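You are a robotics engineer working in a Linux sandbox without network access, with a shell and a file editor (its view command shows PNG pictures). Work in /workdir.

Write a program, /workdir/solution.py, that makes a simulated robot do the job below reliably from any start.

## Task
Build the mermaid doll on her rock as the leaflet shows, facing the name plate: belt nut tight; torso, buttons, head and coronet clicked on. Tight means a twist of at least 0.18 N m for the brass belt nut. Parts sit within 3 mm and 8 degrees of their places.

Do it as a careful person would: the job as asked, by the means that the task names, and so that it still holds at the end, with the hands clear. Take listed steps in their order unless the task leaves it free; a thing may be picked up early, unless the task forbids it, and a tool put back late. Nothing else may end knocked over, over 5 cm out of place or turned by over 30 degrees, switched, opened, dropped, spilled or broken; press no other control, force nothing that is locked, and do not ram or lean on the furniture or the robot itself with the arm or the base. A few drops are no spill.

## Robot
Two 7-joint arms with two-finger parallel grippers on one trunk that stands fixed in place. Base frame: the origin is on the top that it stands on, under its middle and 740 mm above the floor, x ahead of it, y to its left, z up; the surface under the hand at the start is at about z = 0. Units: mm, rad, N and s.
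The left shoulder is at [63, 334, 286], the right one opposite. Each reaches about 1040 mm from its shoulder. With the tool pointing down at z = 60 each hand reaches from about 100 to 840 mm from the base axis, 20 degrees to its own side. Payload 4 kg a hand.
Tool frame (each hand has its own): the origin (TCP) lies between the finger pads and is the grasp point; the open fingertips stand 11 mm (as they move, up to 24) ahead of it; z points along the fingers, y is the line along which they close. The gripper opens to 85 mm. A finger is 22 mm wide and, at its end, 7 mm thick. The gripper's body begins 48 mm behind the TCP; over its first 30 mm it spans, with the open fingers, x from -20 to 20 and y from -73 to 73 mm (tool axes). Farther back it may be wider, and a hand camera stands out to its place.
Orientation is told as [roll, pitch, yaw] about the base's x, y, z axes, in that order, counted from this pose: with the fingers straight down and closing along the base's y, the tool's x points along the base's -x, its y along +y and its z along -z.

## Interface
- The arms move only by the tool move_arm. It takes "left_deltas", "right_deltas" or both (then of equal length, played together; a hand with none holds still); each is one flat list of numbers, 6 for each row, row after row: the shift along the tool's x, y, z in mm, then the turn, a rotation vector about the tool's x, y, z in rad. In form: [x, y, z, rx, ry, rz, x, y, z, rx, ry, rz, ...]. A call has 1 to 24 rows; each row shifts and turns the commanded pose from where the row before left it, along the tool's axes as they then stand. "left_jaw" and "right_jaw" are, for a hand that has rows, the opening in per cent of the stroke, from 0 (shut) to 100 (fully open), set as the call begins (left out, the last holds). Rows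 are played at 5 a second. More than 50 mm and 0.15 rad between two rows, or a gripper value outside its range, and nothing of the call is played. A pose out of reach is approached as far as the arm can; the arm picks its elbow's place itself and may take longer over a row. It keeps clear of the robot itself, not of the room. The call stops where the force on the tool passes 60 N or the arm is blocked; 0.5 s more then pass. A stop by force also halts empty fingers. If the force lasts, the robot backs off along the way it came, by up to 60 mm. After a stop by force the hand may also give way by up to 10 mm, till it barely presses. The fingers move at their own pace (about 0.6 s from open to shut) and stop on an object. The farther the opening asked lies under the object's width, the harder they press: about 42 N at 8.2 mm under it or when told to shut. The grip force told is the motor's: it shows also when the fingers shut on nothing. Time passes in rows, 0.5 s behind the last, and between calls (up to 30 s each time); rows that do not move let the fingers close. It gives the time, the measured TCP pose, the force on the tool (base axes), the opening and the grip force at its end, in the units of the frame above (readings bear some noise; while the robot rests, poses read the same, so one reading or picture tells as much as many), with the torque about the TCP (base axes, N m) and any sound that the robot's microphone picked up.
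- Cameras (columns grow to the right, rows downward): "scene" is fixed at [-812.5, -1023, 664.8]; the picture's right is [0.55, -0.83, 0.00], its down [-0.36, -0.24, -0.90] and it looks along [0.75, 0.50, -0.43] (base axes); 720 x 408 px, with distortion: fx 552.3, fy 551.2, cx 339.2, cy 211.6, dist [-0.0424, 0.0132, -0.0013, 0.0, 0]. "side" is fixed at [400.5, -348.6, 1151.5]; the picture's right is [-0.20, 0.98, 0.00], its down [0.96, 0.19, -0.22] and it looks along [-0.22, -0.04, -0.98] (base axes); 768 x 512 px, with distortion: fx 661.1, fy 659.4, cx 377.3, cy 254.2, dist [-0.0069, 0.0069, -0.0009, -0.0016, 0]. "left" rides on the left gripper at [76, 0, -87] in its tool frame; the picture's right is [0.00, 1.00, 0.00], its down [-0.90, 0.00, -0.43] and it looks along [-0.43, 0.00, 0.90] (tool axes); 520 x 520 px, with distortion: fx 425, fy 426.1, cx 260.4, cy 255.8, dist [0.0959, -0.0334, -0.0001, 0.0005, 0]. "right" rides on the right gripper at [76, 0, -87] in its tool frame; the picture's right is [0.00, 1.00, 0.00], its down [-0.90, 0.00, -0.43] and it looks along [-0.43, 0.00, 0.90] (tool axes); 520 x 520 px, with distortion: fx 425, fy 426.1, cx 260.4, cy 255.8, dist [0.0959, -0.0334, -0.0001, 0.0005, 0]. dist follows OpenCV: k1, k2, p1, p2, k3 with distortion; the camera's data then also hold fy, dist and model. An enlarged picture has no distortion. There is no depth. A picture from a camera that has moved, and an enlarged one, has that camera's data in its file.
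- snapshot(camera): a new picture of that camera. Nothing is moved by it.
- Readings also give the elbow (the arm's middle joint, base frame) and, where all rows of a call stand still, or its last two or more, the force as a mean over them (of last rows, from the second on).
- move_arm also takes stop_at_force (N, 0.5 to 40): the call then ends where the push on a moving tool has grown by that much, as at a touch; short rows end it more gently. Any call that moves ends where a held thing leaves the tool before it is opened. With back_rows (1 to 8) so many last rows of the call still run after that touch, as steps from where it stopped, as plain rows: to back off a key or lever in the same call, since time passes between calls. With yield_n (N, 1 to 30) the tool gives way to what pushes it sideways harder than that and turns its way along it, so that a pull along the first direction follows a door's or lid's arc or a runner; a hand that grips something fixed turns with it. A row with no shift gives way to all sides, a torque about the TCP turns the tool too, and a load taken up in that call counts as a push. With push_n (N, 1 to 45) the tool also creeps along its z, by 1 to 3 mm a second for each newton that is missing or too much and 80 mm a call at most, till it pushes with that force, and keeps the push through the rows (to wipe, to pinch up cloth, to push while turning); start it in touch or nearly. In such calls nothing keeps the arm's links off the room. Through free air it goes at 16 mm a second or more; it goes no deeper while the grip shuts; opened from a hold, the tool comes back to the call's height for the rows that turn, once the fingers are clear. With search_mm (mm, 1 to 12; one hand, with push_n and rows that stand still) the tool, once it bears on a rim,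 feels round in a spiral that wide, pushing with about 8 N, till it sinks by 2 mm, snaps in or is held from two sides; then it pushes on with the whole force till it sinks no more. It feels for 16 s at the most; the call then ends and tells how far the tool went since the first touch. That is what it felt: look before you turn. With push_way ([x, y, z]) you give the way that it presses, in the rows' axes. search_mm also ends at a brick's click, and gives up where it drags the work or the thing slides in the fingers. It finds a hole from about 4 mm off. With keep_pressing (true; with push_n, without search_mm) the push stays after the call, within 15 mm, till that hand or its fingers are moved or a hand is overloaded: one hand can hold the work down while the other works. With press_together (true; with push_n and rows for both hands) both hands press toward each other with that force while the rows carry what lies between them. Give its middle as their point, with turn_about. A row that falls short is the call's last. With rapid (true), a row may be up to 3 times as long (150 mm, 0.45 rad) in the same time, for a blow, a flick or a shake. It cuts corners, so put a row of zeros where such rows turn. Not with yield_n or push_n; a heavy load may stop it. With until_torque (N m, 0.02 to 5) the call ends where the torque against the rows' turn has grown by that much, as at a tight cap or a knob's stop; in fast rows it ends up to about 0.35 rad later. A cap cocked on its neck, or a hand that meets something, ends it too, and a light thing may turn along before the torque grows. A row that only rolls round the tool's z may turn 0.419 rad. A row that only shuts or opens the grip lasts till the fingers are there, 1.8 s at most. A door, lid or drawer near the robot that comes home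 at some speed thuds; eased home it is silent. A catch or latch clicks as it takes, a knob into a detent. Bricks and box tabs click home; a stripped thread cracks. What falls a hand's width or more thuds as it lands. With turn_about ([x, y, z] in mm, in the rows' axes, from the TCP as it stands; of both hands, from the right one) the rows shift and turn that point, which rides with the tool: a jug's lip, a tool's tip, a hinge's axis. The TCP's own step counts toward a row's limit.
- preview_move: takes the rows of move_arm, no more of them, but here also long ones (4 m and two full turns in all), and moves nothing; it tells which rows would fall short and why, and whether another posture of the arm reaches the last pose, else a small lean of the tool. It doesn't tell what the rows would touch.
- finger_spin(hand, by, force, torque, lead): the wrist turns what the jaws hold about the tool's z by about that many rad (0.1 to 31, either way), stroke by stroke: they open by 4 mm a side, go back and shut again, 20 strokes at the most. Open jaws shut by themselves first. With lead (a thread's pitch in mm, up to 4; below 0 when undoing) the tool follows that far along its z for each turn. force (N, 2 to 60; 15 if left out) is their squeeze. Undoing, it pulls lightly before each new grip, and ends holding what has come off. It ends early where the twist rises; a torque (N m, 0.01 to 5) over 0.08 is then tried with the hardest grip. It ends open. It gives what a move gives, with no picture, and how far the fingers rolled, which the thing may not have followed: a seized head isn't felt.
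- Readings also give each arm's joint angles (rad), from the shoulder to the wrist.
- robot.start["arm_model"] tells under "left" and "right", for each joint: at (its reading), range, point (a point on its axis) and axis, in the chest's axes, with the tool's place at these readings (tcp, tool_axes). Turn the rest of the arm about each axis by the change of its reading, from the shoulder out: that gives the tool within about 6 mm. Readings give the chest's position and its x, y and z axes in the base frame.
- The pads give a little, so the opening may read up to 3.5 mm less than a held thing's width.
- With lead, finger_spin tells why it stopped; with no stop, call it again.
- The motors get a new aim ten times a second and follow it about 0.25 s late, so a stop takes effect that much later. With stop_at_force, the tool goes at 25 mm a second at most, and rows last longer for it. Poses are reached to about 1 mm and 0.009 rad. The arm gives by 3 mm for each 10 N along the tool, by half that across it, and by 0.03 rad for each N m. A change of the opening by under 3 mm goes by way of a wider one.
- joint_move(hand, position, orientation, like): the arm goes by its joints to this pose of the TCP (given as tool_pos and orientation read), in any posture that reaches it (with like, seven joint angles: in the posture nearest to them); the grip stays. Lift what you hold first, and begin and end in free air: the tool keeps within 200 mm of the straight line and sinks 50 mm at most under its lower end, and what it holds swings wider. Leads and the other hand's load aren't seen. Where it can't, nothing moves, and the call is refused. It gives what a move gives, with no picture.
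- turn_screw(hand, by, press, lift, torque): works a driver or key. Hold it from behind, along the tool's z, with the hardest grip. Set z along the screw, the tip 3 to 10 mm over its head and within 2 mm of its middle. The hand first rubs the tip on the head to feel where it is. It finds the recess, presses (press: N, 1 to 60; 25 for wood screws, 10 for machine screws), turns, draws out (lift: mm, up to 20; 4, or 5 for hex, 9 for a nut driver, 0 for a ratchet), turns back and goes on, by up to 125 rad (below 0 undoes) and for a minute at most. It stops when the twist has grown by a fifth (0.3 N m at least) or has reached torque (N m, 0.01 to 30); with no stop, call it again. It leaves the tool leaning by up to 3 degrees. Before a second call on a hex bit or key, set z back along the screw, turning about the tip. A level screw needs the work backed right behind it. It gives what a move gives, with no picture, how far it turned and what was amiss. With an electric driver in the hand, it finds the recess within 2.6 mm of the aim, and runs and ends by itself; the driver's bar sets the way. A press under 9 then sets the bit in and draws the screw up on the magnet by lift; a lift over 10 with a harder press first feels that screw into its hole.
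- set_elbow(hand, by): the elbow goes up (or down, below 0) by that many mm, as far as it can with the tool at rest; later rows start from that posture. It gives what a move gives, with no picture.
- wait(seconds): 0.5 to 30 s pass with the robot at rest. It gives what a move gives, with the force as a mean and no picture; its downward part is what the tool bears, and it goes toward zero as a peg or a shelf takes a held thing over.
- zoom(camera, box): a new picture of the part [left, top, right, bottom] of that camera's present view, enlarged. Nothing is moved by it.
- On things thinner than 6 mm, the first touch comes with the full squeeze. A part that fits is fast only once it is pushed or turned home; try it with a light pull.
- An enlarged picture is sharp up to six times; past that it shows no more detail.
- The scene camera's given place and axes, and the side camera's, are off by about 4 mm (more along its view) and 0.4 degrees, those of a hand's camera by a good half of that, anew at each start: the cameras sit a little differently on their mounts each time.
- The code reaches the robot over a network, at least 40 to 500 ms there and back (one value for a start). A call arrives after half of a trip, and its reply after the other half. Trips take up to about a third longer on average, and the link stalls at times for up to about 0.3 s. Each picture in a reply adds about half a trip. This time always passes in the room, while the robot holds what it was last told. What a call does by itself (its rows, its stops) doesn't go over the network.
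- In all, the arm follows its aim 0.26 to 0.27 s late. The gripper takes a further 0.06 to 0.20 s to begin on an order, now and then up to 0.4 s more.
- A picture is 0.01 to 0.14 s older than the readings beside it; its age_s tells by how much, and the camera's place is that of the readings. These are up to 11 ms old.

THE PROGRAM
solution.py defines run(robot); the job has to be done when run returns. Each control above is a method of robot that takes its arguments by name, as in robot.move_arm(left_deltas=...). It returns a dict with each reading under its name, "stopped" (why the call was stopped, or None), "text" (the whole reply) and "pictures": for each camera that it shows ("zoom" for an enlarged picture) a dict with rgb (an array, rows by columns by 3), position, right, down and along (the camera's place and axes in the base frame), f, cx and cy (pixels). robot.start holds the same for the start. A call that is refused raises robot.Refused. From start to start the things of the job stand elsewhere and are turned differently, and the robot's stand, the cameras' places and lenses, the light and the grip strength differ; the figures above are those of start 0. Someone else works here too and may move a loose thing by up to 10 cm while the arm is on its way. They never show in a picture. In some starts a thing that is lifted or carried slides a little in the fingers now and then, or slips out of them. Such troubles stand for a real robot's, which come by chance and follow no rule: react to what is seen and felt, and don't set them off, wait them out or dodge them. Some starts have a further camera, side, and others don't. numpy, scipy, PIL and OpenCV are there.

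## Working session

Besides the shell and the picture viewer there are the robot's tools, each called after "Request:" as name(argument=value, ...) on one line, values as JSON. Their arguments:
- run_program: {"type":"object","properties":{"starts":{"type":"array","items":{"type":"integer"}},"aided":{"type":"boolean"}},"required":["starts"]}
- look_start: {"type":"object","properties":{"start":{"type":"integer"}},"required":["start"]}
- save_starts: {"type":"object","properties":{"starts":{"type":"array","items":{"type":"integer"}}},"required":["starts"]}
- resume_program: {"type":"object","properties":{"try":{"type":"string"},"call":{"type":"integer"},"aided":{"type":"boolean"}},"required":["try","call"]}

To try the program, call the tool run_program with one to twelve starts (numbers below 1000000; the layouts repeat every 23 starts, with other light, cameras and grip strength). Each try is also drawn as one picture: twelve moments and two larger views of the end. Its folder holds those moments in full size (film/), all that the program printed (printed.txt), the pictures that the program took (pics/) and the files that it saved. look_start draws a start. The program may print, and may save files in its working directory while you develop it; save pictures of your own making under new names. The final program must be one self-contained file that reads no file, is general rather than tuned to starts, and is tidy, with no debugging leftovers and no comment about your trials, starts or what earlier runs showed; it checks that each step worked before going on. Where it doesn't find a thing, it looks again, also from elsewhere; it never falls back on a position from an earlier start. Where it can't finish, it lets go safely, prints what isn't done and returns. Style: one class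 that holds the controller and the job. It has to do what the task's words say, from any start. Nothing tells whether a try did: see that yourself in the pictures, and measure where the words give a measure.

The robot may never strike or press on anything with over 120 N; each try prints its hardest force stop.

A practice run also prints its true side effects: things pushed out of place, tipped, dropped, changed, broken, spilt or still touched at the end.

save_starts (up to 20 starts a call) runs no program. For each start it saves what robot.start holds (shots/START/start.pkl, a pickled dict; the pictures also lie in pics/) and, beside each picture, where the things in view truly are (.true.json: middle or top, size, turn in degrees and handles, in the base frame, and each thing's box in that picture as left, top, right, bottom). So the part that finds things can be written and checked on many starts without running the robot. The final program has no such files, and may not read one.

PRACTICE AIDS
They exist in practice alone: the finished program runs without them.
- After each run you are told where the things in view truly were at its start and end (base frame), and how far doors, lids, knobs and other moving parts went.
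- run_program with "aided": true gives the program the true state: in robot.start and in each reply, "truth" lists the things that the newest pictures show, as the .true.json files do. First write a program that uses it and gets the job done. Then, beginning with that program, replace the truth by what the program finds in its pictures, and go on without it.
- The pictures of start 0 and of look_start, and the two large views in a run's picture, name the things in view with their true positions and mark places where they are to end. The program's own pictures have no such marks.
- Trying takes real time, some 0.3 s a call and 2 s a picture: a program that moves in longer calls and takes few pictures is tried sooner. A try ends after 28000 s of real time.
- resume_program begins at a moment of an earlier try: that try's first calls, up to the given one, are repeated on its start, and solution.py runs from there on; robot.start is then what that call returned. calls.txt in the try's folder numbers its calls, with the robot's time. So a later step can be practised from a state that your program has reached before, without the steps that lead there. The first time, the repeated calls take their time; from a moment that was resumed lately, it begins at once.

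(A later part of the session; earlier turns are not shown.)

```bash
cd /workdir; cat src/70_job.py
```

```text
    # ------------------------------------------------------------------ taking a part

    def see_load(self, hand, free=False):
        """Measure how a part lies between the fingers; returns the view."""
        name, held, width = self.load[hand]
        if self.has_slipped(hand):
            raise Setback("the %s has slipped out" % name)
        view = self.close_up(hand, self.carry(self.tool(hand) @ held, self.clouds[name]), 8)
        pose, others = view["tool"] @ held, self.company(view, name)
        axes = view["tool"] @ self.frame(z=self.fingertip(width) - 5)
        turn = bool(PARTS[name].period) or abs(held[2, 2]) < 0.8
        firm = (1, 0.5, 0.2, 1.5, 1.5, 4 * turn) if free else (0.4, 0.2, 0.1, 0.4, 0.7, turn)
        match, slid = (self.fit([view], self.shapes[name], pose, spread, reach, others, axes)
                       for spread, reach in ((firm, 2), ((2, 0.4, 3, 1, 6, 3 * turn), 7)))
        pose = slid.pose if slid.score > match.score + 0.07 else match.pose
        if name == "head":
            pose = self.faced(view, pose, 12, pose)
        self.load[hand] = Load(name, np.linalg.inv(view["tool"]) @ pose, width)
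        self.aim[hand] = view["tool"]
        return view

    def doubt(self, name):
        """Give up where a part seemed to be, so that it is looked for again."""
        self.blanks.append(self.carry(self.poses[name], self.clouds[name].mean(0)))
        self.lose(name, *["tray"] * (name in ON_TRAY and name not in self.taken))

    def grasp(self, name, choice, squeeze=STROKE):
        """Come down on a part, looking on the way, and shut the fingers to so far under its width."""
        _, hand, grip, width = choice
        planned, pads = self.poses[name], self.frame(z=self.fingertip(width) - 4)
        tool = (planned if self.is_tipped(planned) else self.upright(planned)) @ grip
        self.use(hand)
        self.travel(hand, self.shifted(tool, UP * 70), width + 12)
        for height, doubt in ((14, 12), (0, 3)):
            turns = (0, -10, 10) if PARTS[name].period or self.is_tipped(planned) else (0,)
            match, view = self.examine(hand, name, self.poses[name], doubt, turns)
            if match.score < STILL_SEEN:
                self.doubt(name)
                raise Setback("the %s is not where it was" % name)
            self.poses[name], self.aim[hand] = match.pose, view["tool"]
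            if np.linalg.norm(self.carry(match.pose - planned, self.clouds[name]), axis=1).mean() > 7:
                raise Setback("the %s has moved" % name)
            change, place = match.pose @ np.linalg.inv(planned), (tool @ pads)[:3, 3]
            goal = self.turned(tool @ pads, self.yaw_of(change)) @ np.linalg.inv(pads)
            goal = self.shifted(goal, self.carry(change, place) - place + UP * height)
            level = self.shifted(goal, UP * max(view["tool"][2, 3] - goal[2, 3] - 8, 0))
            if self.move(hand, level, goal, step=5 if height else 3, stop_at_force=7, rest=1)["stopped"]:
                self.failed.append((hand, tool))
                raise Setback("the fingers met something on their way to the %s" % name)
        self.jaws(hand, width - squeeze)
        if abs(self.opening(hand) + 0.5 - width) > 3.5:
            self.failed.append((hand, tool))
            self.doubt(name)
            raise Setback("the fingers did not shut on the %s" % name)
        held = np.linalg.inv(self.tool(hand)) @ self.poses[name]
        self.load[hand] = Load(name, self.shifted(held, [0, -(held @ grip)[1, 3], 0]), width)
        self.slipped, self.setbacks = False, 0
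        self.taken.add(name)
        self.lose(name)
        self.see_load(hand, free=True)

    def lift(self, name, choice):
        self.grasp(name, choice)
        self.check(self.rise(choice.hand, 18, step=3, stop_at_force=12))
        self.check(self.rise(choice.hand, 55 - min(self.clouds[name][:, 2].min(), 0) / 2, step=5, stop_at_force=15))

    def let_go(self, hand, rise, back=0):
        """Open the fingers a little, draw them back and then up; returns where the part was let go."""
        name, held, _ = self.load[hand]
        pose = self.tool(hand) @ held
        self.jaws(hand, self.opening(hand) + 8)
        self.load[hand], self.poses[name] = None, pose
        away = self.aim[hand] @ self.frame(z=-back)
        self.check(self.move(hand, self.shifted(away, UP * (5 if back else 20)), self.shifted(away, UP * max(rise, 25)),
                             step=(6, 25)))
        return pose

    def leave(self, hand, back=0):
        """Let a part go on the table; unless it stands there, it will have to be looked for."""
        name = self.load[hand].name
        pose = self.let_go(hand, 70, back)
        if self.is_tipped(pose) or pose[2, 3] > 5:
            self.lose(name)
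        else:
            self.poses[name] = self.frame(*pose[:2, 3], 0, self.yaw_of(pose))

    def set_down(self, hand):
        """Put the part that a hand holds on a free spot of the table."""
        self.see_load(hand)
        tool, back = self.choose_place(hand), self.retreat(hand)
        self.travel(hand, self.shifted(tool, UP * 45))
        self.move(hand, self.shifted(tool, UP * 7), self.shifted(tool, -UP), step=(5, 1.2), stop_at_force=3)
        self.leave(hand, back)

    def slide(self, name):
        """Shift a part that stands on the table, just clear of it, to where it is easier to take, if that can be."""
        if self.is_tipped(self.poses[name]) or self.poses[name][2, 3] > 3:
            return False
        choice, place = self.choose_slide(name)
        if choice is None:
            return False
        shift, hand = place[:3, 3] - self.poses[name][:3, 3], choice.hand
        self.grasp(name, choice, 3 if name == "fin" else 6)
        start = self.aim[hand]
        self.check(self.move(hand, self.shifted(start, UP * 3), self.shifted(start, shift + UP * 3), step=(2, 5),
                             stop_at_force=8))
        self.rise(hand, -3.5, step=1, stop_at_force=3)
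        self.leave(hand)
        return True

    def move_out(self, name, spare):
        """Take a part in any way and set it down on a free spot, as upright as can be, if it can be taken."""
        found = [(choice.cost + way[0], k, choice) for k, choice in enumerate(self.all_takes(name, STEEP, spare))
                 for way in self.rightings(name, choice.grip, choice.width)[:1]]
        if found:
            self.lift(name, min(found)[2])
            self.set_down(self.hand)
        return bool(found)

    def rake(self, name):
        """Drag a part into the open with shut fingers behind it or on top of it, in another way each time."""
        ways = list(itertools.islice(self.rakes(name), 1 + self.raked[name] % 5))
        if not ways:
            return False
        hand, touch, stroke, presses = ways[-1]
        self.raked[name] += 1
        self.use(hand)
        self.travel(hand, self.shifted(touch, UP * 45), 0)
        reply = self.move(hand, self.shifted(touch, UP * 12), self.shifted(touch, UP * -5 * presses), step=(4, 1),
                          stop_at_force=2.5)
        if reply["stopped"]:
            self.rise(hand, -1.2, rest=1)
        self.move(hand, self.shifted(self.aim[hand], stroke), step=4, stop_at_force=8)
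        self.poses[name] = self.shifted(self.poses[name], stroke / 2)
        self.lose(name)
        self.check(self.rise(hand, 45, step=8))
        return True

    def make_room(self, name):
        """Slide the nearest loose part away from this one, if there is one that can be slid."""
        near = sorted((np.linalg.norm(pose[:2, 3] - self.poses[name][:2, 3]), other)
                      for other, pose in self.poses.items() if other in PARTS and other not in (name, *self.mounted))
        return any(self.slide(other) for distance, other in near if distance < 110)

    def take(self, name):
        """Get a part into a hand, with a grip in which it can be fitted."""
        for turn in range(6):
            if name in ON_TRAY and name not in self.taken and "tray" not in self.poses:
                self.search("tray")
            if name not in self.poses:
                self.search(name)
            choice = self.choose(name, self.poses[name], spare=int(turn < 4))
            if (choice is None or choice.cost > 36 and turn == 0) and self.slide(name):
                continue
            if choice:
                return self.lift(name, choice)
            if not (self.move_out(name, 1) or self.make_room(name) or self.move_out(name, 0) or self.rake(name)):
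                self.doubt(name)
                break
        raise Setback("there is no free grip on the %s" % name)

    # ------------------------------------------------------------------ fitting a part

    def see_doll(self, hand, *unsure):
        """Measure where the rock now stands with all that is on it; unsure parts don't count."""
        doll = {name: self.poses[name] for name in ("rock", *self.mounted)}
        sure = {name: pose for name, pose in doll.items() if name not in unsure}
        points = np.vstack([self.carry(pose, self.clouds[name][::5]) for name, pose in doll.items()])
        view = self.close_up(hand, points, 3)
        rock, others = doll["rock"], self.company(view, *sure)
        match = self.fit([view], self.merged(rock, sure), rock, (2, 2, 0, 0, 0, 1), 4, others)
        if match.score < (STILL_SEEN if self.setbacks > 1 else SEEN):
            self.lose(*doll)
            raise Setback("the rock is not where it was")
        self.poses.update({name: match.pose @ np.linalg.inv(rock) @ pose for name, pose in doll.items()})

    def peg_of(self, name):
        """The pieces of its host's shape that a part goes over."""
        part = PARTS[name]
        return [piece for piece in self.shapes[part.host] if piece["colour"] in ("brass", "wood")
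                and np.linalg.norm(piece["middle"][:2] - part.place[:2]) < 3]

    def see_peg(self, hand, name):
        """Measure a part's host and then its peg alone."""
        part = PARTS[name]
        seat, host = self.seat(name), self.poses[part.host]
        view = self.close_up(hand, self.carry(seat, [[0, 0, max(part.peg - 45, -8)], [0, 0, part.peg]]), 38)
        others = self.company(view, part.host)
        if part.host != "rock":
            host = self.fit([view], self.shapes[part.host], host, (0.7, 0.7, 0, 0, 0, 1), 2, others).pose
        peg = self.peg_of(name)
        rest = [piece for piece in self.shapes[part.host] if all(piece is not other for other in peg)]
        self.poses[part.host] = self.fit([view], peg, host, (0.6, 0.6, 0, 0, 0, 0), 2, others + [(rest, host)]).pose

    def sight_height(self, name, tool):
        """How far above its seat a held part must be for the camera to see the tip of its peg."""
        seat, peg = self.seat(name), PARTS[name].peg
        eye = self.carry(tool, CAMERA[:3, 3])
        for height in peg + np.arange(30, 110, 10):
            view = dict(pose=self.frame(*eye + UP * height), f=1.0, centre=np.zeros(2))
            view["pose"] = view["pose"] @ POINTING_DOWN
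            view["inverse"] = np.linalg.inv(view["pose"])
            pixels = self.project(view, self.carry(seat, [[0, 0, peg + 8]]))
            if self.first_hits(view, pixels, [(self.shapes[name], self.shifted(seat, UP * height))])[1][0] < 0:
                return height
        return peg + 70

    def lower(self, hand, goal, peg):
        """Look at a held part and bring it down to a goal until it touches; returns how far above it stays."""
        here = self.see_load(hand)["tool"]
        tool = goal @ np.linalg.inv(self.load[hand].pose)
        way = here[2, 3] - tool[2, 3]
        marks = [(way - 0.7, 1.5), (way - 7, 1.0), (peg - 30, 2.0), (6, 5.0)]
        marks = [(height, step) for k, (height, step) in enumerate(marks)
                 if 0 < height < min([way] + [mark[0] for mark in marks[:k]])] + [(-1, 1.5)]
        self.move(hand, *(self.shifted(tool, UP * height) for height, _ in marks), step=[step for _, step in marks],
                  stop_at_force=6)
        return self.tool(hand)[2, 3] - tool[2, 3]

    def insert(self, hand, goal, peg, enough):
        """Lower a part onto its peg; where it bears on the tip or a step, try again a little to one side."""
        centre, lowest, tries, free = np.zeros(3), peg, 0, self.force(hand)
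        for _ in range(24):
            offset = centre + PECKS[tries] * (1 if lowest > peg - 3 else 0.7)
            left = self.lower(hand, self.shifted(goal, offset), peg)
            if left < enough or self.clicked:
                return
            tries += 1
            if left < lowest - 3:
                centre, lowest, tries = offset, left, 0
            if tries == len(PECKS):
                break
            self.rise(hand, 2.5, step=2.5, rest=3)
            side = (self.force(hand) - free) * [1, 1, 0]
            if np.linalg.norm(side) > 1.3:
                centre, tries = offset + side * (0.7 / np.linalg.norm(side) + 0.15), 0
        raise Setback("the %s does not go down on its peg" % self.load[hand].name)

    def press(self, hand, name):
        """Press down, harder each time, until there is a click."""
        for force in (14, 24, 36):
            if not self.clicked:
                self.rise(hand, -force / 3 - 6, step=1.2, stop_at_force=force)
        if self.clicked:
            self.fast.add(name)

    def clear_height(self, name):
        """How far above its seat a held part is clear of its peg and of the doll round it."""
        seat, points = self.seat(name), self.obstacles()
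        top = points[np.linalg.norm(points[:, :2] - seat[:2, 3], axis=1) < 60, 2].max()
        return max(top - seat[2, 3] - self.clouds[name][:, 2].min(), PARTS[name].peg) + 12

    def put(self, hand):
        """Bring the part that a hand holds down on its peg and let it go."""
        name, held, width = self.load[hand]
        part, grip, seat = PARTS[name], np.linalg.inv(held), self.seat(name)
        points, now = self.around(name, seat), np.linalg.inv(self.aim[hand])
        cost, _, spin = min((self.ending(hand, name, spin @ grip, width, seat, points, 0)
                             + 1.2 * np.linalg.norm(self.untwist(now @ seat @ spin @ grip)[3:]), k, spin)
                            for k, spin in enumerate(self.spins(name)))
        fall, tool, clear = self.fall(name, grip, width), seat @ spin @ grip, self.clear_height(name)
        if cost == np.inf or self.setbacks > 2:
            self.failed.append((hand, tool))
            self.set_down(hand)
            raise Setback("the %s can't be fitted with this grip" % name)
        over = self.shifted(tool, UP * max(self.sight_height(name, tool), clear + 3))
        aside = self.lean_of(tool @ POINTING_DOWN) > 42 or self.gap(hand, over, width, points, 0.5) < 3
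        self.use(hand)
        if aside:
            self.go_and_see(hand, self.carry(seat, UP * part.peg), 260, (0, -12, -25))
        else:
            self.travel(hand, over)
        self.see_doll(hand)
        self.see_peg(hand, name)
        goal, self.clicked = self.seat(name) @ spin, False
        if aside:
            self.travel(hand, self.shifted(goal @ grip, UP * (clear + 20)))
        self.check(self.move(hand, self.shifted(goal @ grip, UP * clear), step=18, rest=3))
        self.see_load(hand)
        tool = self.shifted(goal, UP * (part.peg + 3)) @ np.linalg.inv(self.load[hand].pose)
        way = self.aim[hand][2, 3] - tool[2, 3]
        self.check(self.move(hand, self.shifted(tool, UP * max(way - 4, 3)), self.shifted(tool, UP * 3), tool,
                             step=(3, 5, 1.5), stop_at_force=7, rest=3))
        if part.fixing == "thread":
            enough = 9
        elif part.peg > 20:
            enough = 4.5 + min(fall, 10)
        else:
            enough = max(part.peg - 5, 0.55 * part.peg)
        self.insert(hand, self.shifted(goal, UP * fall), part.peg - fall, enough)
        if part.fixing == "click":
            self.press(hand, name)
        self.mounted.append(name)
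        self.let_go(hand, part.peg - fall + 25)

    # ------------------------------------------------------------------ checking a part and putting it right

    def inspect(self, name):
        """Measure a part on its peg: how far it stands above its seat and how far it is turned."""
        part, shape = PARTS[name], self.shapes[name]
        top = int(np.clip(self.poses[name][2, 3] - self.seat(name)[2, 3], 0, part.peg))
        hand = self.go_and_see(self.hand, self.middle(name, self.seat(name)), 190 + 0.6 * part.peg, (0, 15, -12, -25))
        self.see_doll(hand, name)
        seat = self.seat(name)
        view = self.close_up(hand, np.vstack([self.carry(self.shifted(seat, UP * height), self.clouds[name])
                                              for height in (0, top)]), 10)
        others, spread = self.company(view, name), (0.5, 0.5, 3, 1.5, 1.5, 8 * bool(part.period))
        low = self.frame(*seat[:3, 3], self.yaw_of(self.poses[name]))
        match = self.fit([view], shape, low, spread, 4, others)
        if match.score < 1.6 * SEEN:
            turns = (0, -14, 14, -28, 28, -42, 42) if part.period else (0,)
            starts = [self.shifted(self.turned(low, turn), UP * height)
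                      for height in range(0, top + 12, 6) for turn in turns[:3 if height else None]]
            other = self.best(self.fit([view], shape, start, spread, 4, others) for start in starts)
            match = other if other.score > match.score + 0.03 else match
        self.poses[name] = match.pose
        if match.score < STILL_SEEN:
            self.lose(name)
            raise Setback("the %s is not on its peg" % name)
        height = match.pose[2, 3] - seat[2, 3]
        if height < SEATED:
            self.poses[name] = self.fit([view], shape, self.frame(*seat[:3, 3], self.yaw_of(match.pose)),
                                        (0.4, 0.4, 0, 0, 0, spread[5]), 2, others).pose
        if name == "head":
            self.poses[name] = self.faced(view, self.poses[name], 24, self.poses[name])
        return height, self.wrap(self.yaw_of(self.poses[name]) - self.yaw_of(seat), part.period) if part.period else 0

    def poke(self, name, *wishes, **options):
        """The hand, made ready, and the tool's pose for touching a part with the fingertips."""
        choice = (self.choose_poke(name, *wishes, **options)
                  or self.choose_poke(name, *wishes, **options, spare=0))
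        if choice is None:
            raise Setback("the fingertips can't get at the %s" % name)
        self.use(choice.hand)
        return choice.hand, choice.grip

    def push_down(self, name):
        """Push a part home with a fingertip on either side of its peg."""
        part, cloud, seat = PARTS[name], self.clouds[name], self.seat(name)
        opening = 0 if part.fixing else 21 if name == "necklace" else 13
        out = np.hypot(cloud[:, 0], cloud[:, 1])
        top = cloud[(out >= opening / 2) & (out < opening / 2 + 9), 2].max()
        high = self.frame(*seat[:2, 3], self.poses[name][2, 3], self.yaw_of(self.poses[name]))
        low = self.shifted(high, UP * (seat[2, 3] - high[2, 3]))
        hand, tip = self.poke(name, (0, 0, top), opening, [high, low])
        over = self.shifted(low @ tip, UP * (max(part.peg, cloud[:, 2].max()) - top + 25))
        self.travel(hand, over, opening)
        self.clicked = False
        self.move(hand, self.shifted(high @ tip, UP * 6), self.shifted(low @ tip, UP * 6),
                  self.shifted(low @ tip, UP * -4), step=(5, 3, 1.5), stop_at_force=8)
        if part.fixing == "click":
            self.press(hand, name)
        self.rise(hand, 10, step=5)
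        self.check(self.move(hand, over, step=20))

    def grasp_on_peg(self, name, squeeze):
        choice = self.choose(name, self.poses[name])
        if choice is None:
            raise Setback("there is no free grip on the %s" % name)
        self.grasp(name, choice, squeeze)
        return choice.hand

    def take_off(self, name):
        """Take a part that has proved to be upside down off its peg, and set it down on the table."""
        hand = self.grasp_on_peg(name, STROKE)
        if self.rise(hand, self.clear_height(name) + 15, step=3, stop_at_force=4)["stopped"]:
            self.mounted.append(name)
            self.let_go(hand, PARTS[name].peg + 25)
            raise Setback("the %s does not come off" % name)
        self.fallen.discard(name)
        self.load[hand] = self.load[hand]._replace(pose=self.flipped(name, self.load[hand].pose))
        self.set_down(hand)

    def turn_part(self, name, turn):
        """Grip a part on its peg and turn it, as far as it goes easily."""
        goal = self.turned(self.poses[name], turn)
        hand = self.grasp_on_peg(name, 4)
        grip = np.linalg.inv(self.load[hand].pose)
        pose = self.aim[hand] @ self.load[hand].pose
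        turn = self.wrap(self.yaw_of(goal) - self.yaw_of(pose))
        arc = [self.turned(pose, step) @ grip for step in np.linspace(0, turn, 5 + int(abs(turn) / 3))[1:]]
        self.move(hand, *arc, until_torque=0.15, rest=2)
        self.mounted.append(name)
        self.let_go(hand, PARTS[name].peg + 25)

    def turn_fin(self, turn):
        """Nudge the fin round the rod by this turn, with shut fingers between its lobes."""
        pose, seat = self.poses["fin"], self.seat("fin")
        hand, tip = self.poke("fin", (0, -66, 3), 0, [pose, seat], clear=2.5)
        for slack in np.sign(turn) * np.arange(0, 25, 0.5):
            x, y, z = self.carry(np.linalg.inv(self.frame(yaw=slack) @ tip), self.clouds["fin"]).T
            if ((np.abs(x) < 11.3) & (np.abs(y) < 7.3) & (z < self.fingertip(0))).any():
                break
        self.travel(hand, self.shifted(pose @ tip, UP * 45), 0)
        self.check(self.move(hand, pose @ tip, step=4, stop_at_force=6, rest=1))
        arc = [self.turned(pose, step) @ tip for step in np.linspace(0, turn + slack, 6)[1:]]
        self.move(hand, *arc, step=1.5, stop_at_force=6, rest=2)
        self.poses["fin"] = self.turned(pose, turn)
        self.check(self.move(hand, seat @ tip, self.shifted(seat @ tip, UP * 45), step=(3, 10)))

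    def tighten(self):
        """Spin the nut down its thread until the twist rises."""
        seat = self.seat("nut")
        hand, tip = self.poke("nut", (0, 0, 5), PARTS["nut"].grips[0].width + 8, [seat], tilts=(0,))
        self.travel(hand, self.shifted(seat @ tip, UP * 50), PARTS["nut"].grips[0].width + 8)
        for _ in range(4):
            self.check(self.move(hand, seat @ tip, step=4, stop_at_force=7, rest=2))
            reply = self.call("finger_spin", hand=hand, by=20, force=20, torque=NUT_TORQUE, lead=1)
            self.aim[hand] = self.tool(hand)
            tip = self.turned(tip, self.yaw_of(self.aim[hand] @ np.linalg.inv(seat @ tip)))
            if "twist" in (reply["stopped"] or ""):
                self.fast.add("nut")
                break
        self.check(self.rise(hand, 50, step=10))

    def add(self, name):
        """Take a part, fit it, check it and put right what is amiss."""
        part = PARTS[name]
        self.fitted.discard(name)
        if "rock" not in self.poses:
            self.search("rock")
        for mending in range(6):
            if name not in self.mounted:
                if not self.load[self.hand]:
                    self.take(name)
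                self.put(self.hand)
            height, turn = self.inspect(name)
            if part.fixing == "thread" and height < 10 and (name not in self.fast or height > SEATED):
                self.tighten()
                if height < SEATED and name not in self.fast:
                    self.take_off(name)
            elif name == "frill" and name in self.fallen and 2.1 < height < 4.5:
                self.take_off(name)
            elif height > SEATED or part.fixing and name not in self.fast and mending < 2:
                self.push_down(name)
            elif abs(turn) < (7 if mending > 2 else 3.5 if name == "fin" else 4.5):
                self.fitted.add(name)
                return
            elif name == "fin":
                self.turn_fin(-turn)
            else:
                self.turn_part(name, -turn)
        raise Setback("the %s does not sit right" % name)

    # ------------------------------------------------------------------ the job

    def note_fall(self, hand):
        """Note where a part that has left the fingers may be: on its peg, or somewhere under the hand."""
        name, held, _ = self.load[hand]
        pose, self.load[hand] = self.tool(hand) @ held, None
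        if PARTS[name].host in self.poses and np.linalg.norm((pose - self.seat(name))[:2, 3]) < 6:
            self.poses[name] = pose
            self.mounted.append(name)
        else:
            self.missing[name] = pose
            self.fallen.add(name)
        if self.room is not None and np.linalg.norm((pose - self.room)[:2, 3]) < 200:
            self.struck |= self.fitted & set(FREE_TO_TURN) - ({"fin"} if "nut" in self.fast else set())

    def recover(self):
        """After a setback, note a part that has left the fingers and draw the hand up into free air."""
        hand = self.hand
        self.setbacks += 1
        if self.has_slipped(hand):
            self.note_fall(hand)
        if not self.load[hand]:
            self.jaws(hand, self.opening(hand) + 9)
        here = self.aim[hand] = self.tool(hand)
        if here[2, 3] < 80 or not self.is_free(hand, [here], self.opening(hand), self.obstacles(), 25):
            self.rise(hand, 60, step=5, stop_at_force=15, rest=2)

    def attempt(self, step, *arguments):
        """Try a step several times; returns whether it was done."""
        for _ in range(10):
            try:
                step(*arguments)
                return True
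            except (Setback, self.robot.Refused) as setback:
                print("Setback: %s." % setback)
                self.recover()
        return False

    def finish(self):
        """Set down what is still held and fold both arms away."""
        if self.load[self.hand]:
            self.set_down(self.hand)
        for hand in sorted(HANDS, key=lambda hand: hand != self.hand):
            self.park(hand)

    def assemble(self):
        if self.attempt(self.survey):
            for name in PARTS:
                if not self.attempt(self.add, name):
                    break
                while self.struck:
                    self.attempt(self.add, self.struck.pop())

    def within(self, seconds, step, *arguments):
        """Do a step, but break it off after so many seconds; returns whether it came to its end."""
        self.deadline = self.readings["time"] + seconds
        try:
            step(*arguments)
        except Overdue:
            print("This takes too long.")
            return False
        return True

    def build(self):
        if not self.within(PATIENCE, self.assemble):
            self.within(30, self.recover)
        self.within(200, self.attempt, self.finish)
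        left = [name for name in PARTS if name not in self.fitted]
        print("Not done: %s." % ", ".join(left) if left else "The mermaid is built.")


def run(robot):
    MermaidBuilder(robot).build()
```

```bash
cd /workdir; cat src/50_plan.py src/00_head.py src/01_robot.py src/04_parts.py src/05_class.py
```

```text
    # ------------------------------------------------------------------ choosing a grip

    def pinch(self, point, heading, tilt, width):
        """The tool's pose for a grip at a point, whose z is its height over what the part lies on."""
        (x, y, z), sin, cos = point, np.sin(np.radians(abs(tilt))), np.cos(np.radians(tilt))
        floor = min(0.5 * z - 1.5, 1.2) if z > 0 else -np.inf
        corner = z - 11 * sin - 8 * cos
        if abs(z) > 4:
            cross = min(8 * sin / cos + max(floor - corner, 0) * sin, 5.5 + 0.3 * max(abs(tilt) - 34, 0), 10)
        else:
            cross = min(abs(tilt), 5.5 + abs(tilt) / 8, 9.5)
        tip = self.frame(x, y, max(corner, floor) + (11 - cross) * sin, heading, -tilt) @ POINTING_DOWN
        return tip @ self.frame(-np.sign(tilt) * cross, 0, -self.fingertip(width))

    def grips(self, name, pose, tilt, every):
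        """Poses of the tool at this tilt in the frame of a part that lies at this pose, each with the part's width."""
        part, cloud, tipped = PARTS[name], self.clouds[name], self.is_tipped(pose)
        lie = self.shifted(pose, -UP * self.carry(pose, cloud)[:, 2].min()) if tipped else np.eye(4)
        leeway = list(itertools.product((0, 3), (0, 4, -4, 7, -7))) if tipped else [(0, 0)]
        for place, width, closings, most in part.grips[:None if every else 1]:
            for spin, closing in itertools.product(self.spins(name) if part.period else [np.eye(4)], closings):
                x, y, z = (lie @ spin @ self.frame(yaw=closing))[:3, 1]
                if abs(z) > 0.2 or abs(tilt) > most:
                    continue
                point, heading = self.carry(lie @ spin, place), np.degrees(np.arctan2(-x, y))
                for wider, aside in leeway:
                    tool = self.pinch(point + np.array([y, -x, 0]) * aside, heading, tilt, width + wider)
                    grip = np.linalg.inv(lie) @ tool
                    across, _, along = self.carry(np.linalg.inv(tool), point)
                    if aside and (abs(across) > 9 or along > self.fingertip(width) - 2.5):
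                        continue
                    if self.hand_gap(grip, width + wider, cloud) > -0.75:
                        yield grip, width + wider
                        break

    def seat(self, name):
        """Where a part is to end."""
        part = PARTS[name]
        place = self.carry(self.poses[part.host], part.place)
        return self.frame(*place, self.yaw_of(self.poses["torso" if name.endswith("arm") else "rock"]))

    def strain(self, hand, pose):
        """A cost for coming near the ends of the joints' ranges."""
        angles = np.abs(self.posture(hand, pose))
        return 25 * np.maximum([angles[6] - 2.4, angles[5] - 1.8, 0.3 - angles[5], angles[3] - 2.25, 0.7 - angles[3],
                                angles[4] - 1.1, angles[0] - 1.7], 0).sum()

    def failures(self, hand, pose):
        """How often a hand has failed to get to about this pose."""
        return sum(other == hand and np.linalg.norm(failed[:2, 3] - pose[:2, 3]) < 25
                   and np.linalg.norm(failed[:3, :3] - pose[:3, :3]) < 0.5 for other, failed in self.failed)

    def awkwardness(self, hand, pose, opening, rise, points, spare=1):
        """What it costs to come straight down to a pose from so far above it."""
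        least, slant = np.inf, np.hypot(*pose[:2, 2])
        for height in np.linspace(0, rise, 2 + int(rise * max(slant / 11, 1 / 45))):
            least = min(least, self.gap(hand, self.shifted(pose, UP * height), opening, points, spare))
            if least < (2.3 if spare else -2):
                return np.inf
        return 60 / max(least, 0.3) + self.strain(hand, pose) + 15 * self.failures(hand, pose)

    def fall(self, name, grip, width):
        """How far above its seat a part must be let go for its rod to stay clear of the hand."""
        peg = PARTS[name].peg
        for height in range(30, int(peg) + 4, 3):
            if self.hand_gap(grip, width + 8, UP[None] * height) < 7:
                return max(peg + 3 - height, 0)
        return 0

    def around(self, name, pose):
        """Points on the other things near a part at this pose, without the peg that goes through it."""
        points = self.obstacles(name)
        out = np.linalg.norm(points[:, :2] - pose[:2, 3], axis=1)
        return points[(out > 4) & (out < 330)]

    def spins(self, name):
        """The turns about its own axis that leave a part looking the same."""
        return [self.frame(yaw=turn) for turn in range(0, 360, PARTS[name].period or 15)]

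    def ending(self, hand, name, grip, width, goal, points, spare=1):
        """What it costs to bring a part, gripped so, down on its peg."""
        fall, tool, part = self.fall(name, grip, width), goal @ grip, PARTS[name]
        cost = self.awkwardness(hand, self.shifted(tool, UP * fall), width + 8, part.peg - fall + 40, points, spare)
        if cost < np.inf and self.posture(hand, self.shifted(tool, UP * (part.peg + 70)), 0.5) is None:
            cost += 20
        return cost + fall * (0.4 if part.period else 0.02)

    def takes(self, name, pose, hand, tilt, every, spare):
        """The ways for a hand at this tilt to take a part that lies at this pose."""
        points = self.around(name, pose)
        for grip, width in self.grips(name, pose, tilt, every):
            cost = self.awkwardness(hand, pose @ grip, width + 12, 70, points, spare)
            if cost < np.inf:
                cost += (1.2 if name == "starfish" else 0.35) * abs(tilt) + 3 * (tilt > 0) + 3 * (hand != self.hand)
                yield Choice(cost + 8 * (width != PARTS[name].grips[0].width), hand, grip, width)

    def all_takes(self, name, tilts, spare=1):
        """The ways for either hand to take a part from where it lies, the handiest first."""
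        return sorted((choice for tilt, hand in itertools.product(tilts, HANDS)
                       for choice in self.takes(name, self.poses[name], hand, tilt, True, spare)),
                      key=lambda choice: choice.cost)

    def choose(self, name, pose, spare=1):
        """The best way to take a part from this pose and fit it with the same grip, or None."""
        goal, best, tipped, endings = self.seat(name), None, self.is_tipped(pose), {}
        points = self.around(name, goal)
        tilts = STEEP * (name in HANGING) if tipped else [tilt for tilt in TILTS if abs(tilt) <= PARTS[name].tilt]
        for tilt, hand in itertools.product(tilts, HANDS):
            if best and 0.35 * abs(tilt) + 4 > best.cost:
                continue
            for choice, spin in itertools.product(self.takes(name, pose, hand, tilt, tipped, spare), self.spins(name)):
                grip = spin @ choice.grip
                key = (hand, choice.width, *grip[:3, :3].round(2).ravel() + 0.0)
                if key not in endings:
                    endings[key] = self.ending(hand, name, grip, choice.width, goal, points, spare)
                swing = abs(self.wrap(self.yaw_of(goal @ spin) - self.yaw_of(pose)))
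                lean = self.lean_of(grip @ POINTING_DOWN) * tipped
                cost = choice.cost + endings[key] + 0.02 * swing + (lean / 14) ** 2
                if cost < (best.cost if best else np.inf) and lean < 62:
                    best = choice._replace(cost=cost)
        return best

    def clearance(self, name, pose, points):
        """The least level distance of a part at this pose from other things and from the room."""
        own = self.carry(pose, self.clouds[name])
        low = points[(points[:, 2] > own[:, 2].min() + 3) & (points[:, 2] < own[:, 2].max() + 10)]
        gaps = cKDTree(own[:, :2]).query(low[:, :2], distance_upper_bound=60)[0]
        return min(self.room_gap(own), gaps.min(initial=60))

    def choose_slide(self, name):
        """A grip with which a part can be slid over the table to a handier place, and that place."""
        pose, points = self.poses[name], self.around(name, self.poses[name])
        takes = self.all_takes(name, TILTS)
        least = min(self.clearance(name, pose, points) - 0.5, 6)
        for length in (50, 90, 130, 170):
            found = []
            for heading in np.radians(np.arange(0, 360, 20)):
                way = self.line(pose, self.shifted(pose, length * np.r_[np.cos(heading), np.sin(heading), 0]), 10)
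                if all(self.clearance(name, step, points) > least for step in way[1:]):
                    found.append((self.clearance(name, way[-1], points), heading, way))
            for _, _, way in sorted(found, reverse=True)[:6]:
                choice = next((choice for choice in takes if all(
                    self.gap(choice.hand, step @ choice.grip, choice.width + 12, points) > 2 for step in way)), None)
                after = choice and self.choose(name, way[-1])
                if after and after.cost < 36:
                    return choice, way[-1]
        return None, None

    def weight_centre(self, name):
        """The mean of a part's surface; on the axis for a round part, and lower for the wig with its long hair."""
        is_round = name == "head" or not PARTS[name].period
        return self.clouds[name].mean(0) * (UP if is_round else 1) - UP * 5 * (name == "wig")

    def toppling(self, name):
        """For each of a part's directions, the likely lean at which it comes to rest if let go with that one up."""
        heights = ((self.weight_centre(name) - self.clouds[name]) @ DIRECTIONS.T).max(0)
        near = cKDTree(DIRECTIONS).query(DIRECTIONS, 60 if name in HANGING else 19)[1]
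        lower = near[np.arange(len(near)), heights[near[:, :9]].argmin(1)]
        for _ in range(7):
            lower = lower[lower]
        return np.degrees(np.arccos(DIRECTIONS[lower, 2]))[near].mean(1)

    def rightings(self, name, grip, width):
        """Ways to set down a part gripped so, the most upright first: a cost, the tool's tilt and its height."""
        held, tilts = np.linalg.inv(grip), np.arange(-72, 46, 3)
        ups = np.array([-np.sin(np.radians(tilts)), 0 * tilts, -np.cos(np.radians(tilts))])
        leans = np.degrees(np.arccos(np.clip(held[:3, 2] @ ups, -1, 1)))
        ends = self.rest_leans[name][(DIRECTIONS @ grip[:3, :3] @ ups).argmax(0)]
        foot = (self.carry(held, self.clouds[name]) @ ups).min(0)
        drops = np.maximum(foot - (self.hand_corners(np.eye(4), width + 8) @ ups).min(0) + 1, 0)
        costs = 1.9 * ends + 0.3 * np.abs(leans - ends) if name in HANGING else 0.7 * ends + 0.6 * leans
        costs += (tilts / 14) ** 2 + 1.5 * drops
        return sorted(np.c_[costs, tilts, drops - foot][drops < 11].tolist())

    def retreat(self, hand):
        """How far a hand must draw back from its part for that to be free to fall over."""
        name, held, width = self.load[hand]
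        reach = np.linalg.norm(self.carry(held, self.clouds[name]) - UP * self.fingertip(width), axis=1).max()
        return min(reach + 15, 90) if self.lean_of(held @ POINTING_DOWN) > 30 else 0

    def choose_place(self, hand):
        """The tool's pose for setting a held part down on a free spot of the table, as upright as can be."""
        name, held, width = self.load[hand]
        points, now, back = self.obstacles(), self.aim[hand][:3, 3], self.frame(z=-self.retreat(hand))
        spots = self.carry(self.room, list(itertools.product(range(-380, 421, 50), range(-230, 121, 50), [0])))
        spots = [spot for spot in spots[cKDTree(points[:, :2]).query(spots[:, :2])[0] > 65]
                 if self.room_gap(spot[None]) > 80]
        for _, tilt, height in self.rightings(name, np.linalg.inv(held), width):
            found, tools = [], []
            for spot in spots:
                near = points[np.abs(points - spot)[:, :2].max(1) < 330]
                for turn in range(0, 360, 20):
                    tool = self.frame(*spot[:2], height, turn, -tilt) @ POINTING_DOWN
                    cost = self.awkwardness(hand, tool, width + 8, 44, near) + 0.02 * np.linalg.norm(spot - now)
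                    cost += 0.1 * max(170 - spot[0], 0)
                    if cost < np.inf and not self.failures(hand, tool):
                        found.append((cost, len(found), tool))
            for _, _, tool in sorted(found):
                if (len(tools) < 15 and all(np.linalg.norm((tool - other) * [80, 80, 80, 1]) > 90 for other in tools)
                        and self.awkwardness(hand, tool @ back, width + 8, 70, points) < np.inf
                        and any(self.above(hand, self.shifted(tool, UP * 45), 340, width, points))):
                    if self.is_handy(name, tool @ held):
                        return tool
                    tools.append(tool)
            if tools:
                return tools[0]
        raise Setback("there is no free place for the %s" % name)

    def is_handy(self, name, pose):
        """Whether a part that is let go at this pose would then be easy to fit or, if it stays tipped, to right."""
        lean, rest = self.lean_of(pose), self.rest_leans[name][(DIRECTIONS @ pose[2, :3]).argmax()]
        if PARTS[name].host not in self.poses or name in HANGING and not 45 < lean < 70:
            return True
        if rest > 30 and name not in HANGING:
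            return any(self.lean_of(choice.grip @ POINTING_DOWN) < max(lean - 25, 42)
                       for hand, tilt in itertools.product(HANDS, (-42, 41))
                       for choice in self.takes(name, pose, hand, tilt, True, 1))
        choice = self.choose(name, pose if name in HANGING else self.frame(*pose[:2, 3], 0, self.yaw_of(pose)))
        return choice is not None and choice.cost < (70 if name in HANGING else 36)

    def rakes(self, name):
        """Ways to drag a part into the open, the best first: a hand, its pose, the stroke and whether it presses."""
        pose, points = self.poses[name], self.obstacles(name)
        own = self.carry(pose, self.clouds[name])
        ways = [self.frame(yaw=heading)[:3, 0] for heading in range(0, 360, 20)]
        rooms = np.array([[self.clearance(name, self.shifted(pose, way * length), points)
                           for length in (0, 10, 25, 45, 70)] for way in ways])
        for k in np.argsort(-rooms.sum(1)):
            along = (own - own.mean(0)) @ ways[k]
            if rooms[k].min() < min(rooms[k, 0], 4) - 1:
                continue
            for ahead in (along.min() - 12, 0.4 * along.min(), 0, 0.35 * along.max(), 0.65 * along.max()):
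                spot = own.mean(0) + ways[k] * ahead
                under = own[np.linalg.norm((own - spot)[:, :2], axis=1) < 5, 2]
                spot[2], presses = under.max(initial=own[:, 2].min() + 5), len(under) > 0
                ends = [self.frame(*spot + ways[k] * length) for length in (0, 35, 75)]
                if presses or ahead < 0:
                    choice = self.choose_poke(name, (0, 0, 0), 0, ends, -4 if presses else 1, STEEP, 0.2)
                    if choice:
                        yield choice.hand, ends[0] @ choice.grip, ways[k] * 75, presses

    def choose_poke(self, name, place, opening, poses, clear=-np.inf, tilts=TILTS, spare=1):
        """The handiest way to keep the fingertips at a place in a frame that takes these poses, or None."""
        points, own, best = self.obstacles(name), self.carry(self.poses[name], self.clouds[name]), None
        for tilt, heading, hand in itertools.product(tilts, ANY_WAY, HANDS):
            cost, least = 0.35 * abs(tilt) + 3 * (hand != self.hand), best.cost if best else np.inf
            tip = self.frame(*place, heading, -tilt) @ POINTING_DOWN
            tip = tip @ self.frame(-7 * np.sign(tilt), 0, -self.fingertip(opening))
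            if cost + 2 * len(poses) < least and self.hand_gap(poses[0] @ tip, opening, own) > clear:
                for pose in poses:
                    cost += self.awkwardness(hand, pose @ tip, opening, 45, points, spare) if cost < least else 0
                if cost < least:
                    best = Choice(cost, hand, tip, opening)
        return best
"""Builds the mermaid doll on her rock.

Lengths are in mm and angles in degrees, except where the robot's own calls want radians. Every thing has a frame
with its origin at the foot of its hole or rod, z up and -y toward the name plate. Poses are 4 x 4 arrays.
"""
import itertools
from collections import Counter, namedtuple

import cv2
import numpy as np
from scipy.spatial import ConvexHull, cKDTree
from scipy.spatial.transform import Rotation


def spread_directions(count):
    """Unit vectors spread evenly over all directions."""
    level, turn = (2 * np.arange(count) + 1) / count - 1, np.arange(count) * np.pi * (3 - 5 ** 0.5)
    return np.c_[np.sqrt(1 - level ** 2) * np.cos(turn), np.sqrt(1 - level ** 2) * np.sin(turn), level]


BALL = 1.01 * spread_directions(240)
DIRECTIONS = spread_directions(2000)
UP = np.array([0.0, 0.0, 1.0])

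HANDS = ("left", "right")
SHOULDER = {"left": np.array([60.0, 330.0, 286.0]), "right": np.array([60.0, -330.0, 286.0])}
UPPER_ARM, FOREARM, WRIST = 420.8, 314.3, 309.5
POINTING_DOWN = np.diag([-1.0, 1.0, -1.0, 1.0])
STROKE = 85.0
# The hand camera in the tool's frame, and its lens.
CAMERA = np.array([[0, -0.9028, -0.4301, 75.7], [1, 0, 0, 0], [0, -0.4301, 0.9028, -86.7], [0, 0, 0, 1]])
PICTURE = 520


# A grip: the point between the pads in the part's frame, the part's width there, the turns of the line along
# which the fingers may close (0 is the part's y), and how far the hand may lean.
Grip = namedtuple("Grip", "place width closings tilt", defaults=[90])
ANY_WAY = tuple(range(0, 360, 15))
ALONG_X, ALONG_Y = (90, 270), (0, 180)
NEAR_X = tuple(turn for turn in ANY_WAY if 45 <= turn % 180 <= 135)
ARM_HUB = Grip((0, 0, 5), 16.4, ANY_WAY)
PLANT_GRIPS = [Grip((0, 0, 6), 21, ANY_WAY), Grip((0, 0, 11), 20.5, ANY_WAY)]
# A part, in the leaflet's order. host and place: where it ends; peg: how far it slides on; period: the turn that
# leaves it looking the same (0: round); tilt: how far the hand may lean while fitting it; fixing: what holds it;
# grips: the one for fitting it, then any that will do for shifting it.
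Part = namedtuple("Part", "shape host place peg period tilt fixing grips")
PARTS = {
    "urchin": Part("urchin", "rock", (70, -30, 28), 10, 0, 26, None, [Grip((0, 0, 8), 30, ANY_WAY)]),
    "starfish": Part("starfish", "rock", (-70, -30, 28), 10, 72, 12, None, [Grip((5, 0, 0.2), 40, ALONG_Y)]),
    "seaweed": Part("seaweed", "rock", (72, 22, 28), 10, 360, 26, None, PLANT_GRIPS),
    "coral": Part("coral", "rock", (-72, 22, 28), 10, 360, 26, None, PLANT_GRIPS),
    "fin": Part("fin", "rock", (0, 0, 28), 149, 360, 34, None,
                [Grip((0, 0, 4.2), 26, NEAR_X), Grip((0, -20.6, 5), 67, ALONG_Y, 12),
                 Grip((25, -49, 5), 30, (120, 300), 26), Grip((-25, -49, 5), 30, (60, 240), 26)]),
    "purple tail section": Part("purple", "rock", (0, 0, 40), 137, 0, 39, None, [Grip((0, 0, 19), 33, ANY_WAY)]),
    "blue tail section": Part("blue", "rock", (0, 0, 64), 113, 0, 39, None, [Grip((0, 0, 19), 42, ANY_WAY)]),
    "teal tail section": Part("teal", "rock", (0, 0, 88), 89, 0, 39, None, [Grip((0, 0, 19), 50, ANY_WAY)]),
    "green tail section": Part("green", "rock", (0, 0, 112), 65, 0, 39, None, [Grip((0, 0, 19), 54, ANY_WAY)]),
    "frill": Part("frill", "rock", (0, 0, 136), 41, 0, 12, None, [Grip((0, 0, 5), 56, ANY_WAY)]),
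    "nut": Part("nut", "rock", (0, 0, 146), 31, 0, 0, "thread", [Grip((0, 0, 11), 28, ANY_WAY)]),
    "torso": Part("torso", "rock", (0, 0, 159.5), 17.5, 360, 12, "click",
                  [Grip((0, -0.7, 42), 30, ALONG_Y), Grip((0, 0, 14), 32, NEAR_X), Grip((0, 0, 14), 27, ANY_WAY)]),
    "right arm": Part("right arm", "torso", (-28, 0, 44.5), 15.5, 360, 26, None,
                      [Grip((-3, 0, 5), 16, ALONG_Y), ARM_HUB, Grip((-16, 0, -15), 11, ANY_WAY)]),
    "left arm": Part("left arm", "torso", (28, 0, 44.5), 15.5, 360, 26, None,
                     [Grip((3, 0, 5), 16, ALONG_Y), ARM_HUB, Grip((16, 0, -15), 11, ANY_WAY)]),
    "right button": Part("button", "torso", (-28, 0, 54.3), 6, 0, 12, "click", [Grip((0, 0, 5), 16, ANY_WAY)]),
    "left button": Part("button", "torso", (28, 0, 54.3), 6, 0, 12, "click", [Grip((0, 0, 5), 16, ANY_WAY)]),
    "necklace": Part("necklace", "torso", (0, 0, 56), 23.6, 30, 12, None, [Grip((0, 0, 3), 27, (15,))]),
    "head": Part("head", "torso", (0, 0, 64), 15.6, 360, 12, "click",
                 [Grip((0, 0, 25), 40.5, range(45, 136, 15)), Grip((0, 0, 24), 41, ANY_WAY)]),
    "wig": Part("wig", "head", (0, 0, 47.5), 13.2, 360, 26, None,
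                [Grip((0, 0, -19), 56, ALONG_X), Grip((0, 2.5, -15), 51, ANY_WAY)]),
    "coronet": Part("coronet", "head", (0, 0, 49.5), 11.2, 45, 12, "click", [Grip((0, 0, 11.5), 20.5, (0, 15, 30))]),
}
# Where the parts that come on the tray lie in its frame.
ON_TRAY = {
    "torso": (-66.5, 0, 8), "head": (0, 0, 8), "wig": (62.7, 0, 75), "right arm": (-34.6, 89.5, 76),
    "left arm": (24.4, 89.5, 76), "right button": (-82, -84.6, 8), "left button": (-42.8, -84.6, 8),
    "necklace": (10.2, -84.6, 8), "coronet": (62.7, -84.6, 8),
}
HANGING = ("right arm", "left arm", "wig")  # the parts that can't stand
PALE = ("urchin", "necklace", "coronet")  # those that have about the table's colour
FREE_TO_TURN = ("urchin", "starfish", "seaweed", "coral", "fin", "wig")
FACE = ("iris", "lips", "rouge")
# How the hand may lean for a standing part and for a tipped one; above 0 the camera's side is the lower.
TILTS = (0, -6, 6, -12, 12, -26, 24, -32, 34, -38, 39)
STEEP = (0, -15, 15, -30, 30, -42, 41, 47, -52, -60)
TIPPED = 8  # the least lean of a part that doesn't count as standing
SEEN = 0.33  # the least score of a fit that counts as seeing a thing
STILL_SEEN = 0.21  # the same where a thing is known to have been a moment ago
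SEATED = 2.8  # the most that a part may be measured above its seat
NUT_TORQUE = 0.25
PATIENCE = 3600  # the seconds after which the job is given up
# Where round its aim a part is tried that bears on the tip of its peg.
PECKS = [radius * np.array([np.cos(turn), np.sin(turn), 0]) for radius, count in ((0, 1), (1.4, 6), (2.6, 8))
         for turn in np.arange(count) * 2 * np.pi / count]

Match = namedtuple("Match", "pose score mount")
Choice = namedtuple("Choice", "cost hand grip width")
Load = namedtuple("Load", "name pose width")


class Setback(Exception):
    """A step did not go as planned."""


class Overdue(Exception):
    """The time allowed has run out."""


class MermaidBuilder:
    """The controller of both arms and the job."""

    def __init__(self, robot):
        self.robot = robot
        self.readings = dict(robot.start)
        self.shapes = {name: self.shape(entries) for name, entries in SHAPES.items()}
        self.shapes.update({name: self.shapes[part.shape] for name, part in PARTS.items()})
        self.clouds = {name: self.cloud(pieces) for name, pieces in self.shapes.items()}
        self.rest_leans = {name: self.toppling(name) for name in PARTS}
        self.poses = {}  # the things that are not in a hand
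        self.load = dict.fromkeys(HANDS)  # a hand's part and its pose in the tool's frame
        self.missing = {}  # where things were last seen
        self.taken = set()  # the parts that have been in a hand
        self.fallen = set()  # those that have slipped out of it
        self.mounted = []  # the parts on their pegs
        self.fast = set()  # those that have clicked or are tight
        self.fitted = set()  # those that have been checked
        self.struck = set()  # those that a falling part may have hit since
        self.raked = Counter()  # how often each part has been dragged
        self.blanks = []  # places where a part seemed to be and could not be taken
        self.room = None  # where the rock first stood, in front of the leaflet
        self.aim = {hand: self.tool(hand) for hand in HANDS}
        self.hand = "left"  # the hand at work; the other one keeps out of its way
        self.mount = {hand: np.eye(4) for hand in HANDS}
        self.white = {}
        self.clicked = False  # whether a click has been heard since this was last cleared
        self.slipped = False  # whether a part has left the fingers since they last took one
        self.setbacks = 0  # how many there have been since then
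        self.deadline = np.inf
        self.failed = []  # tool poses that an arm failed to reach
```

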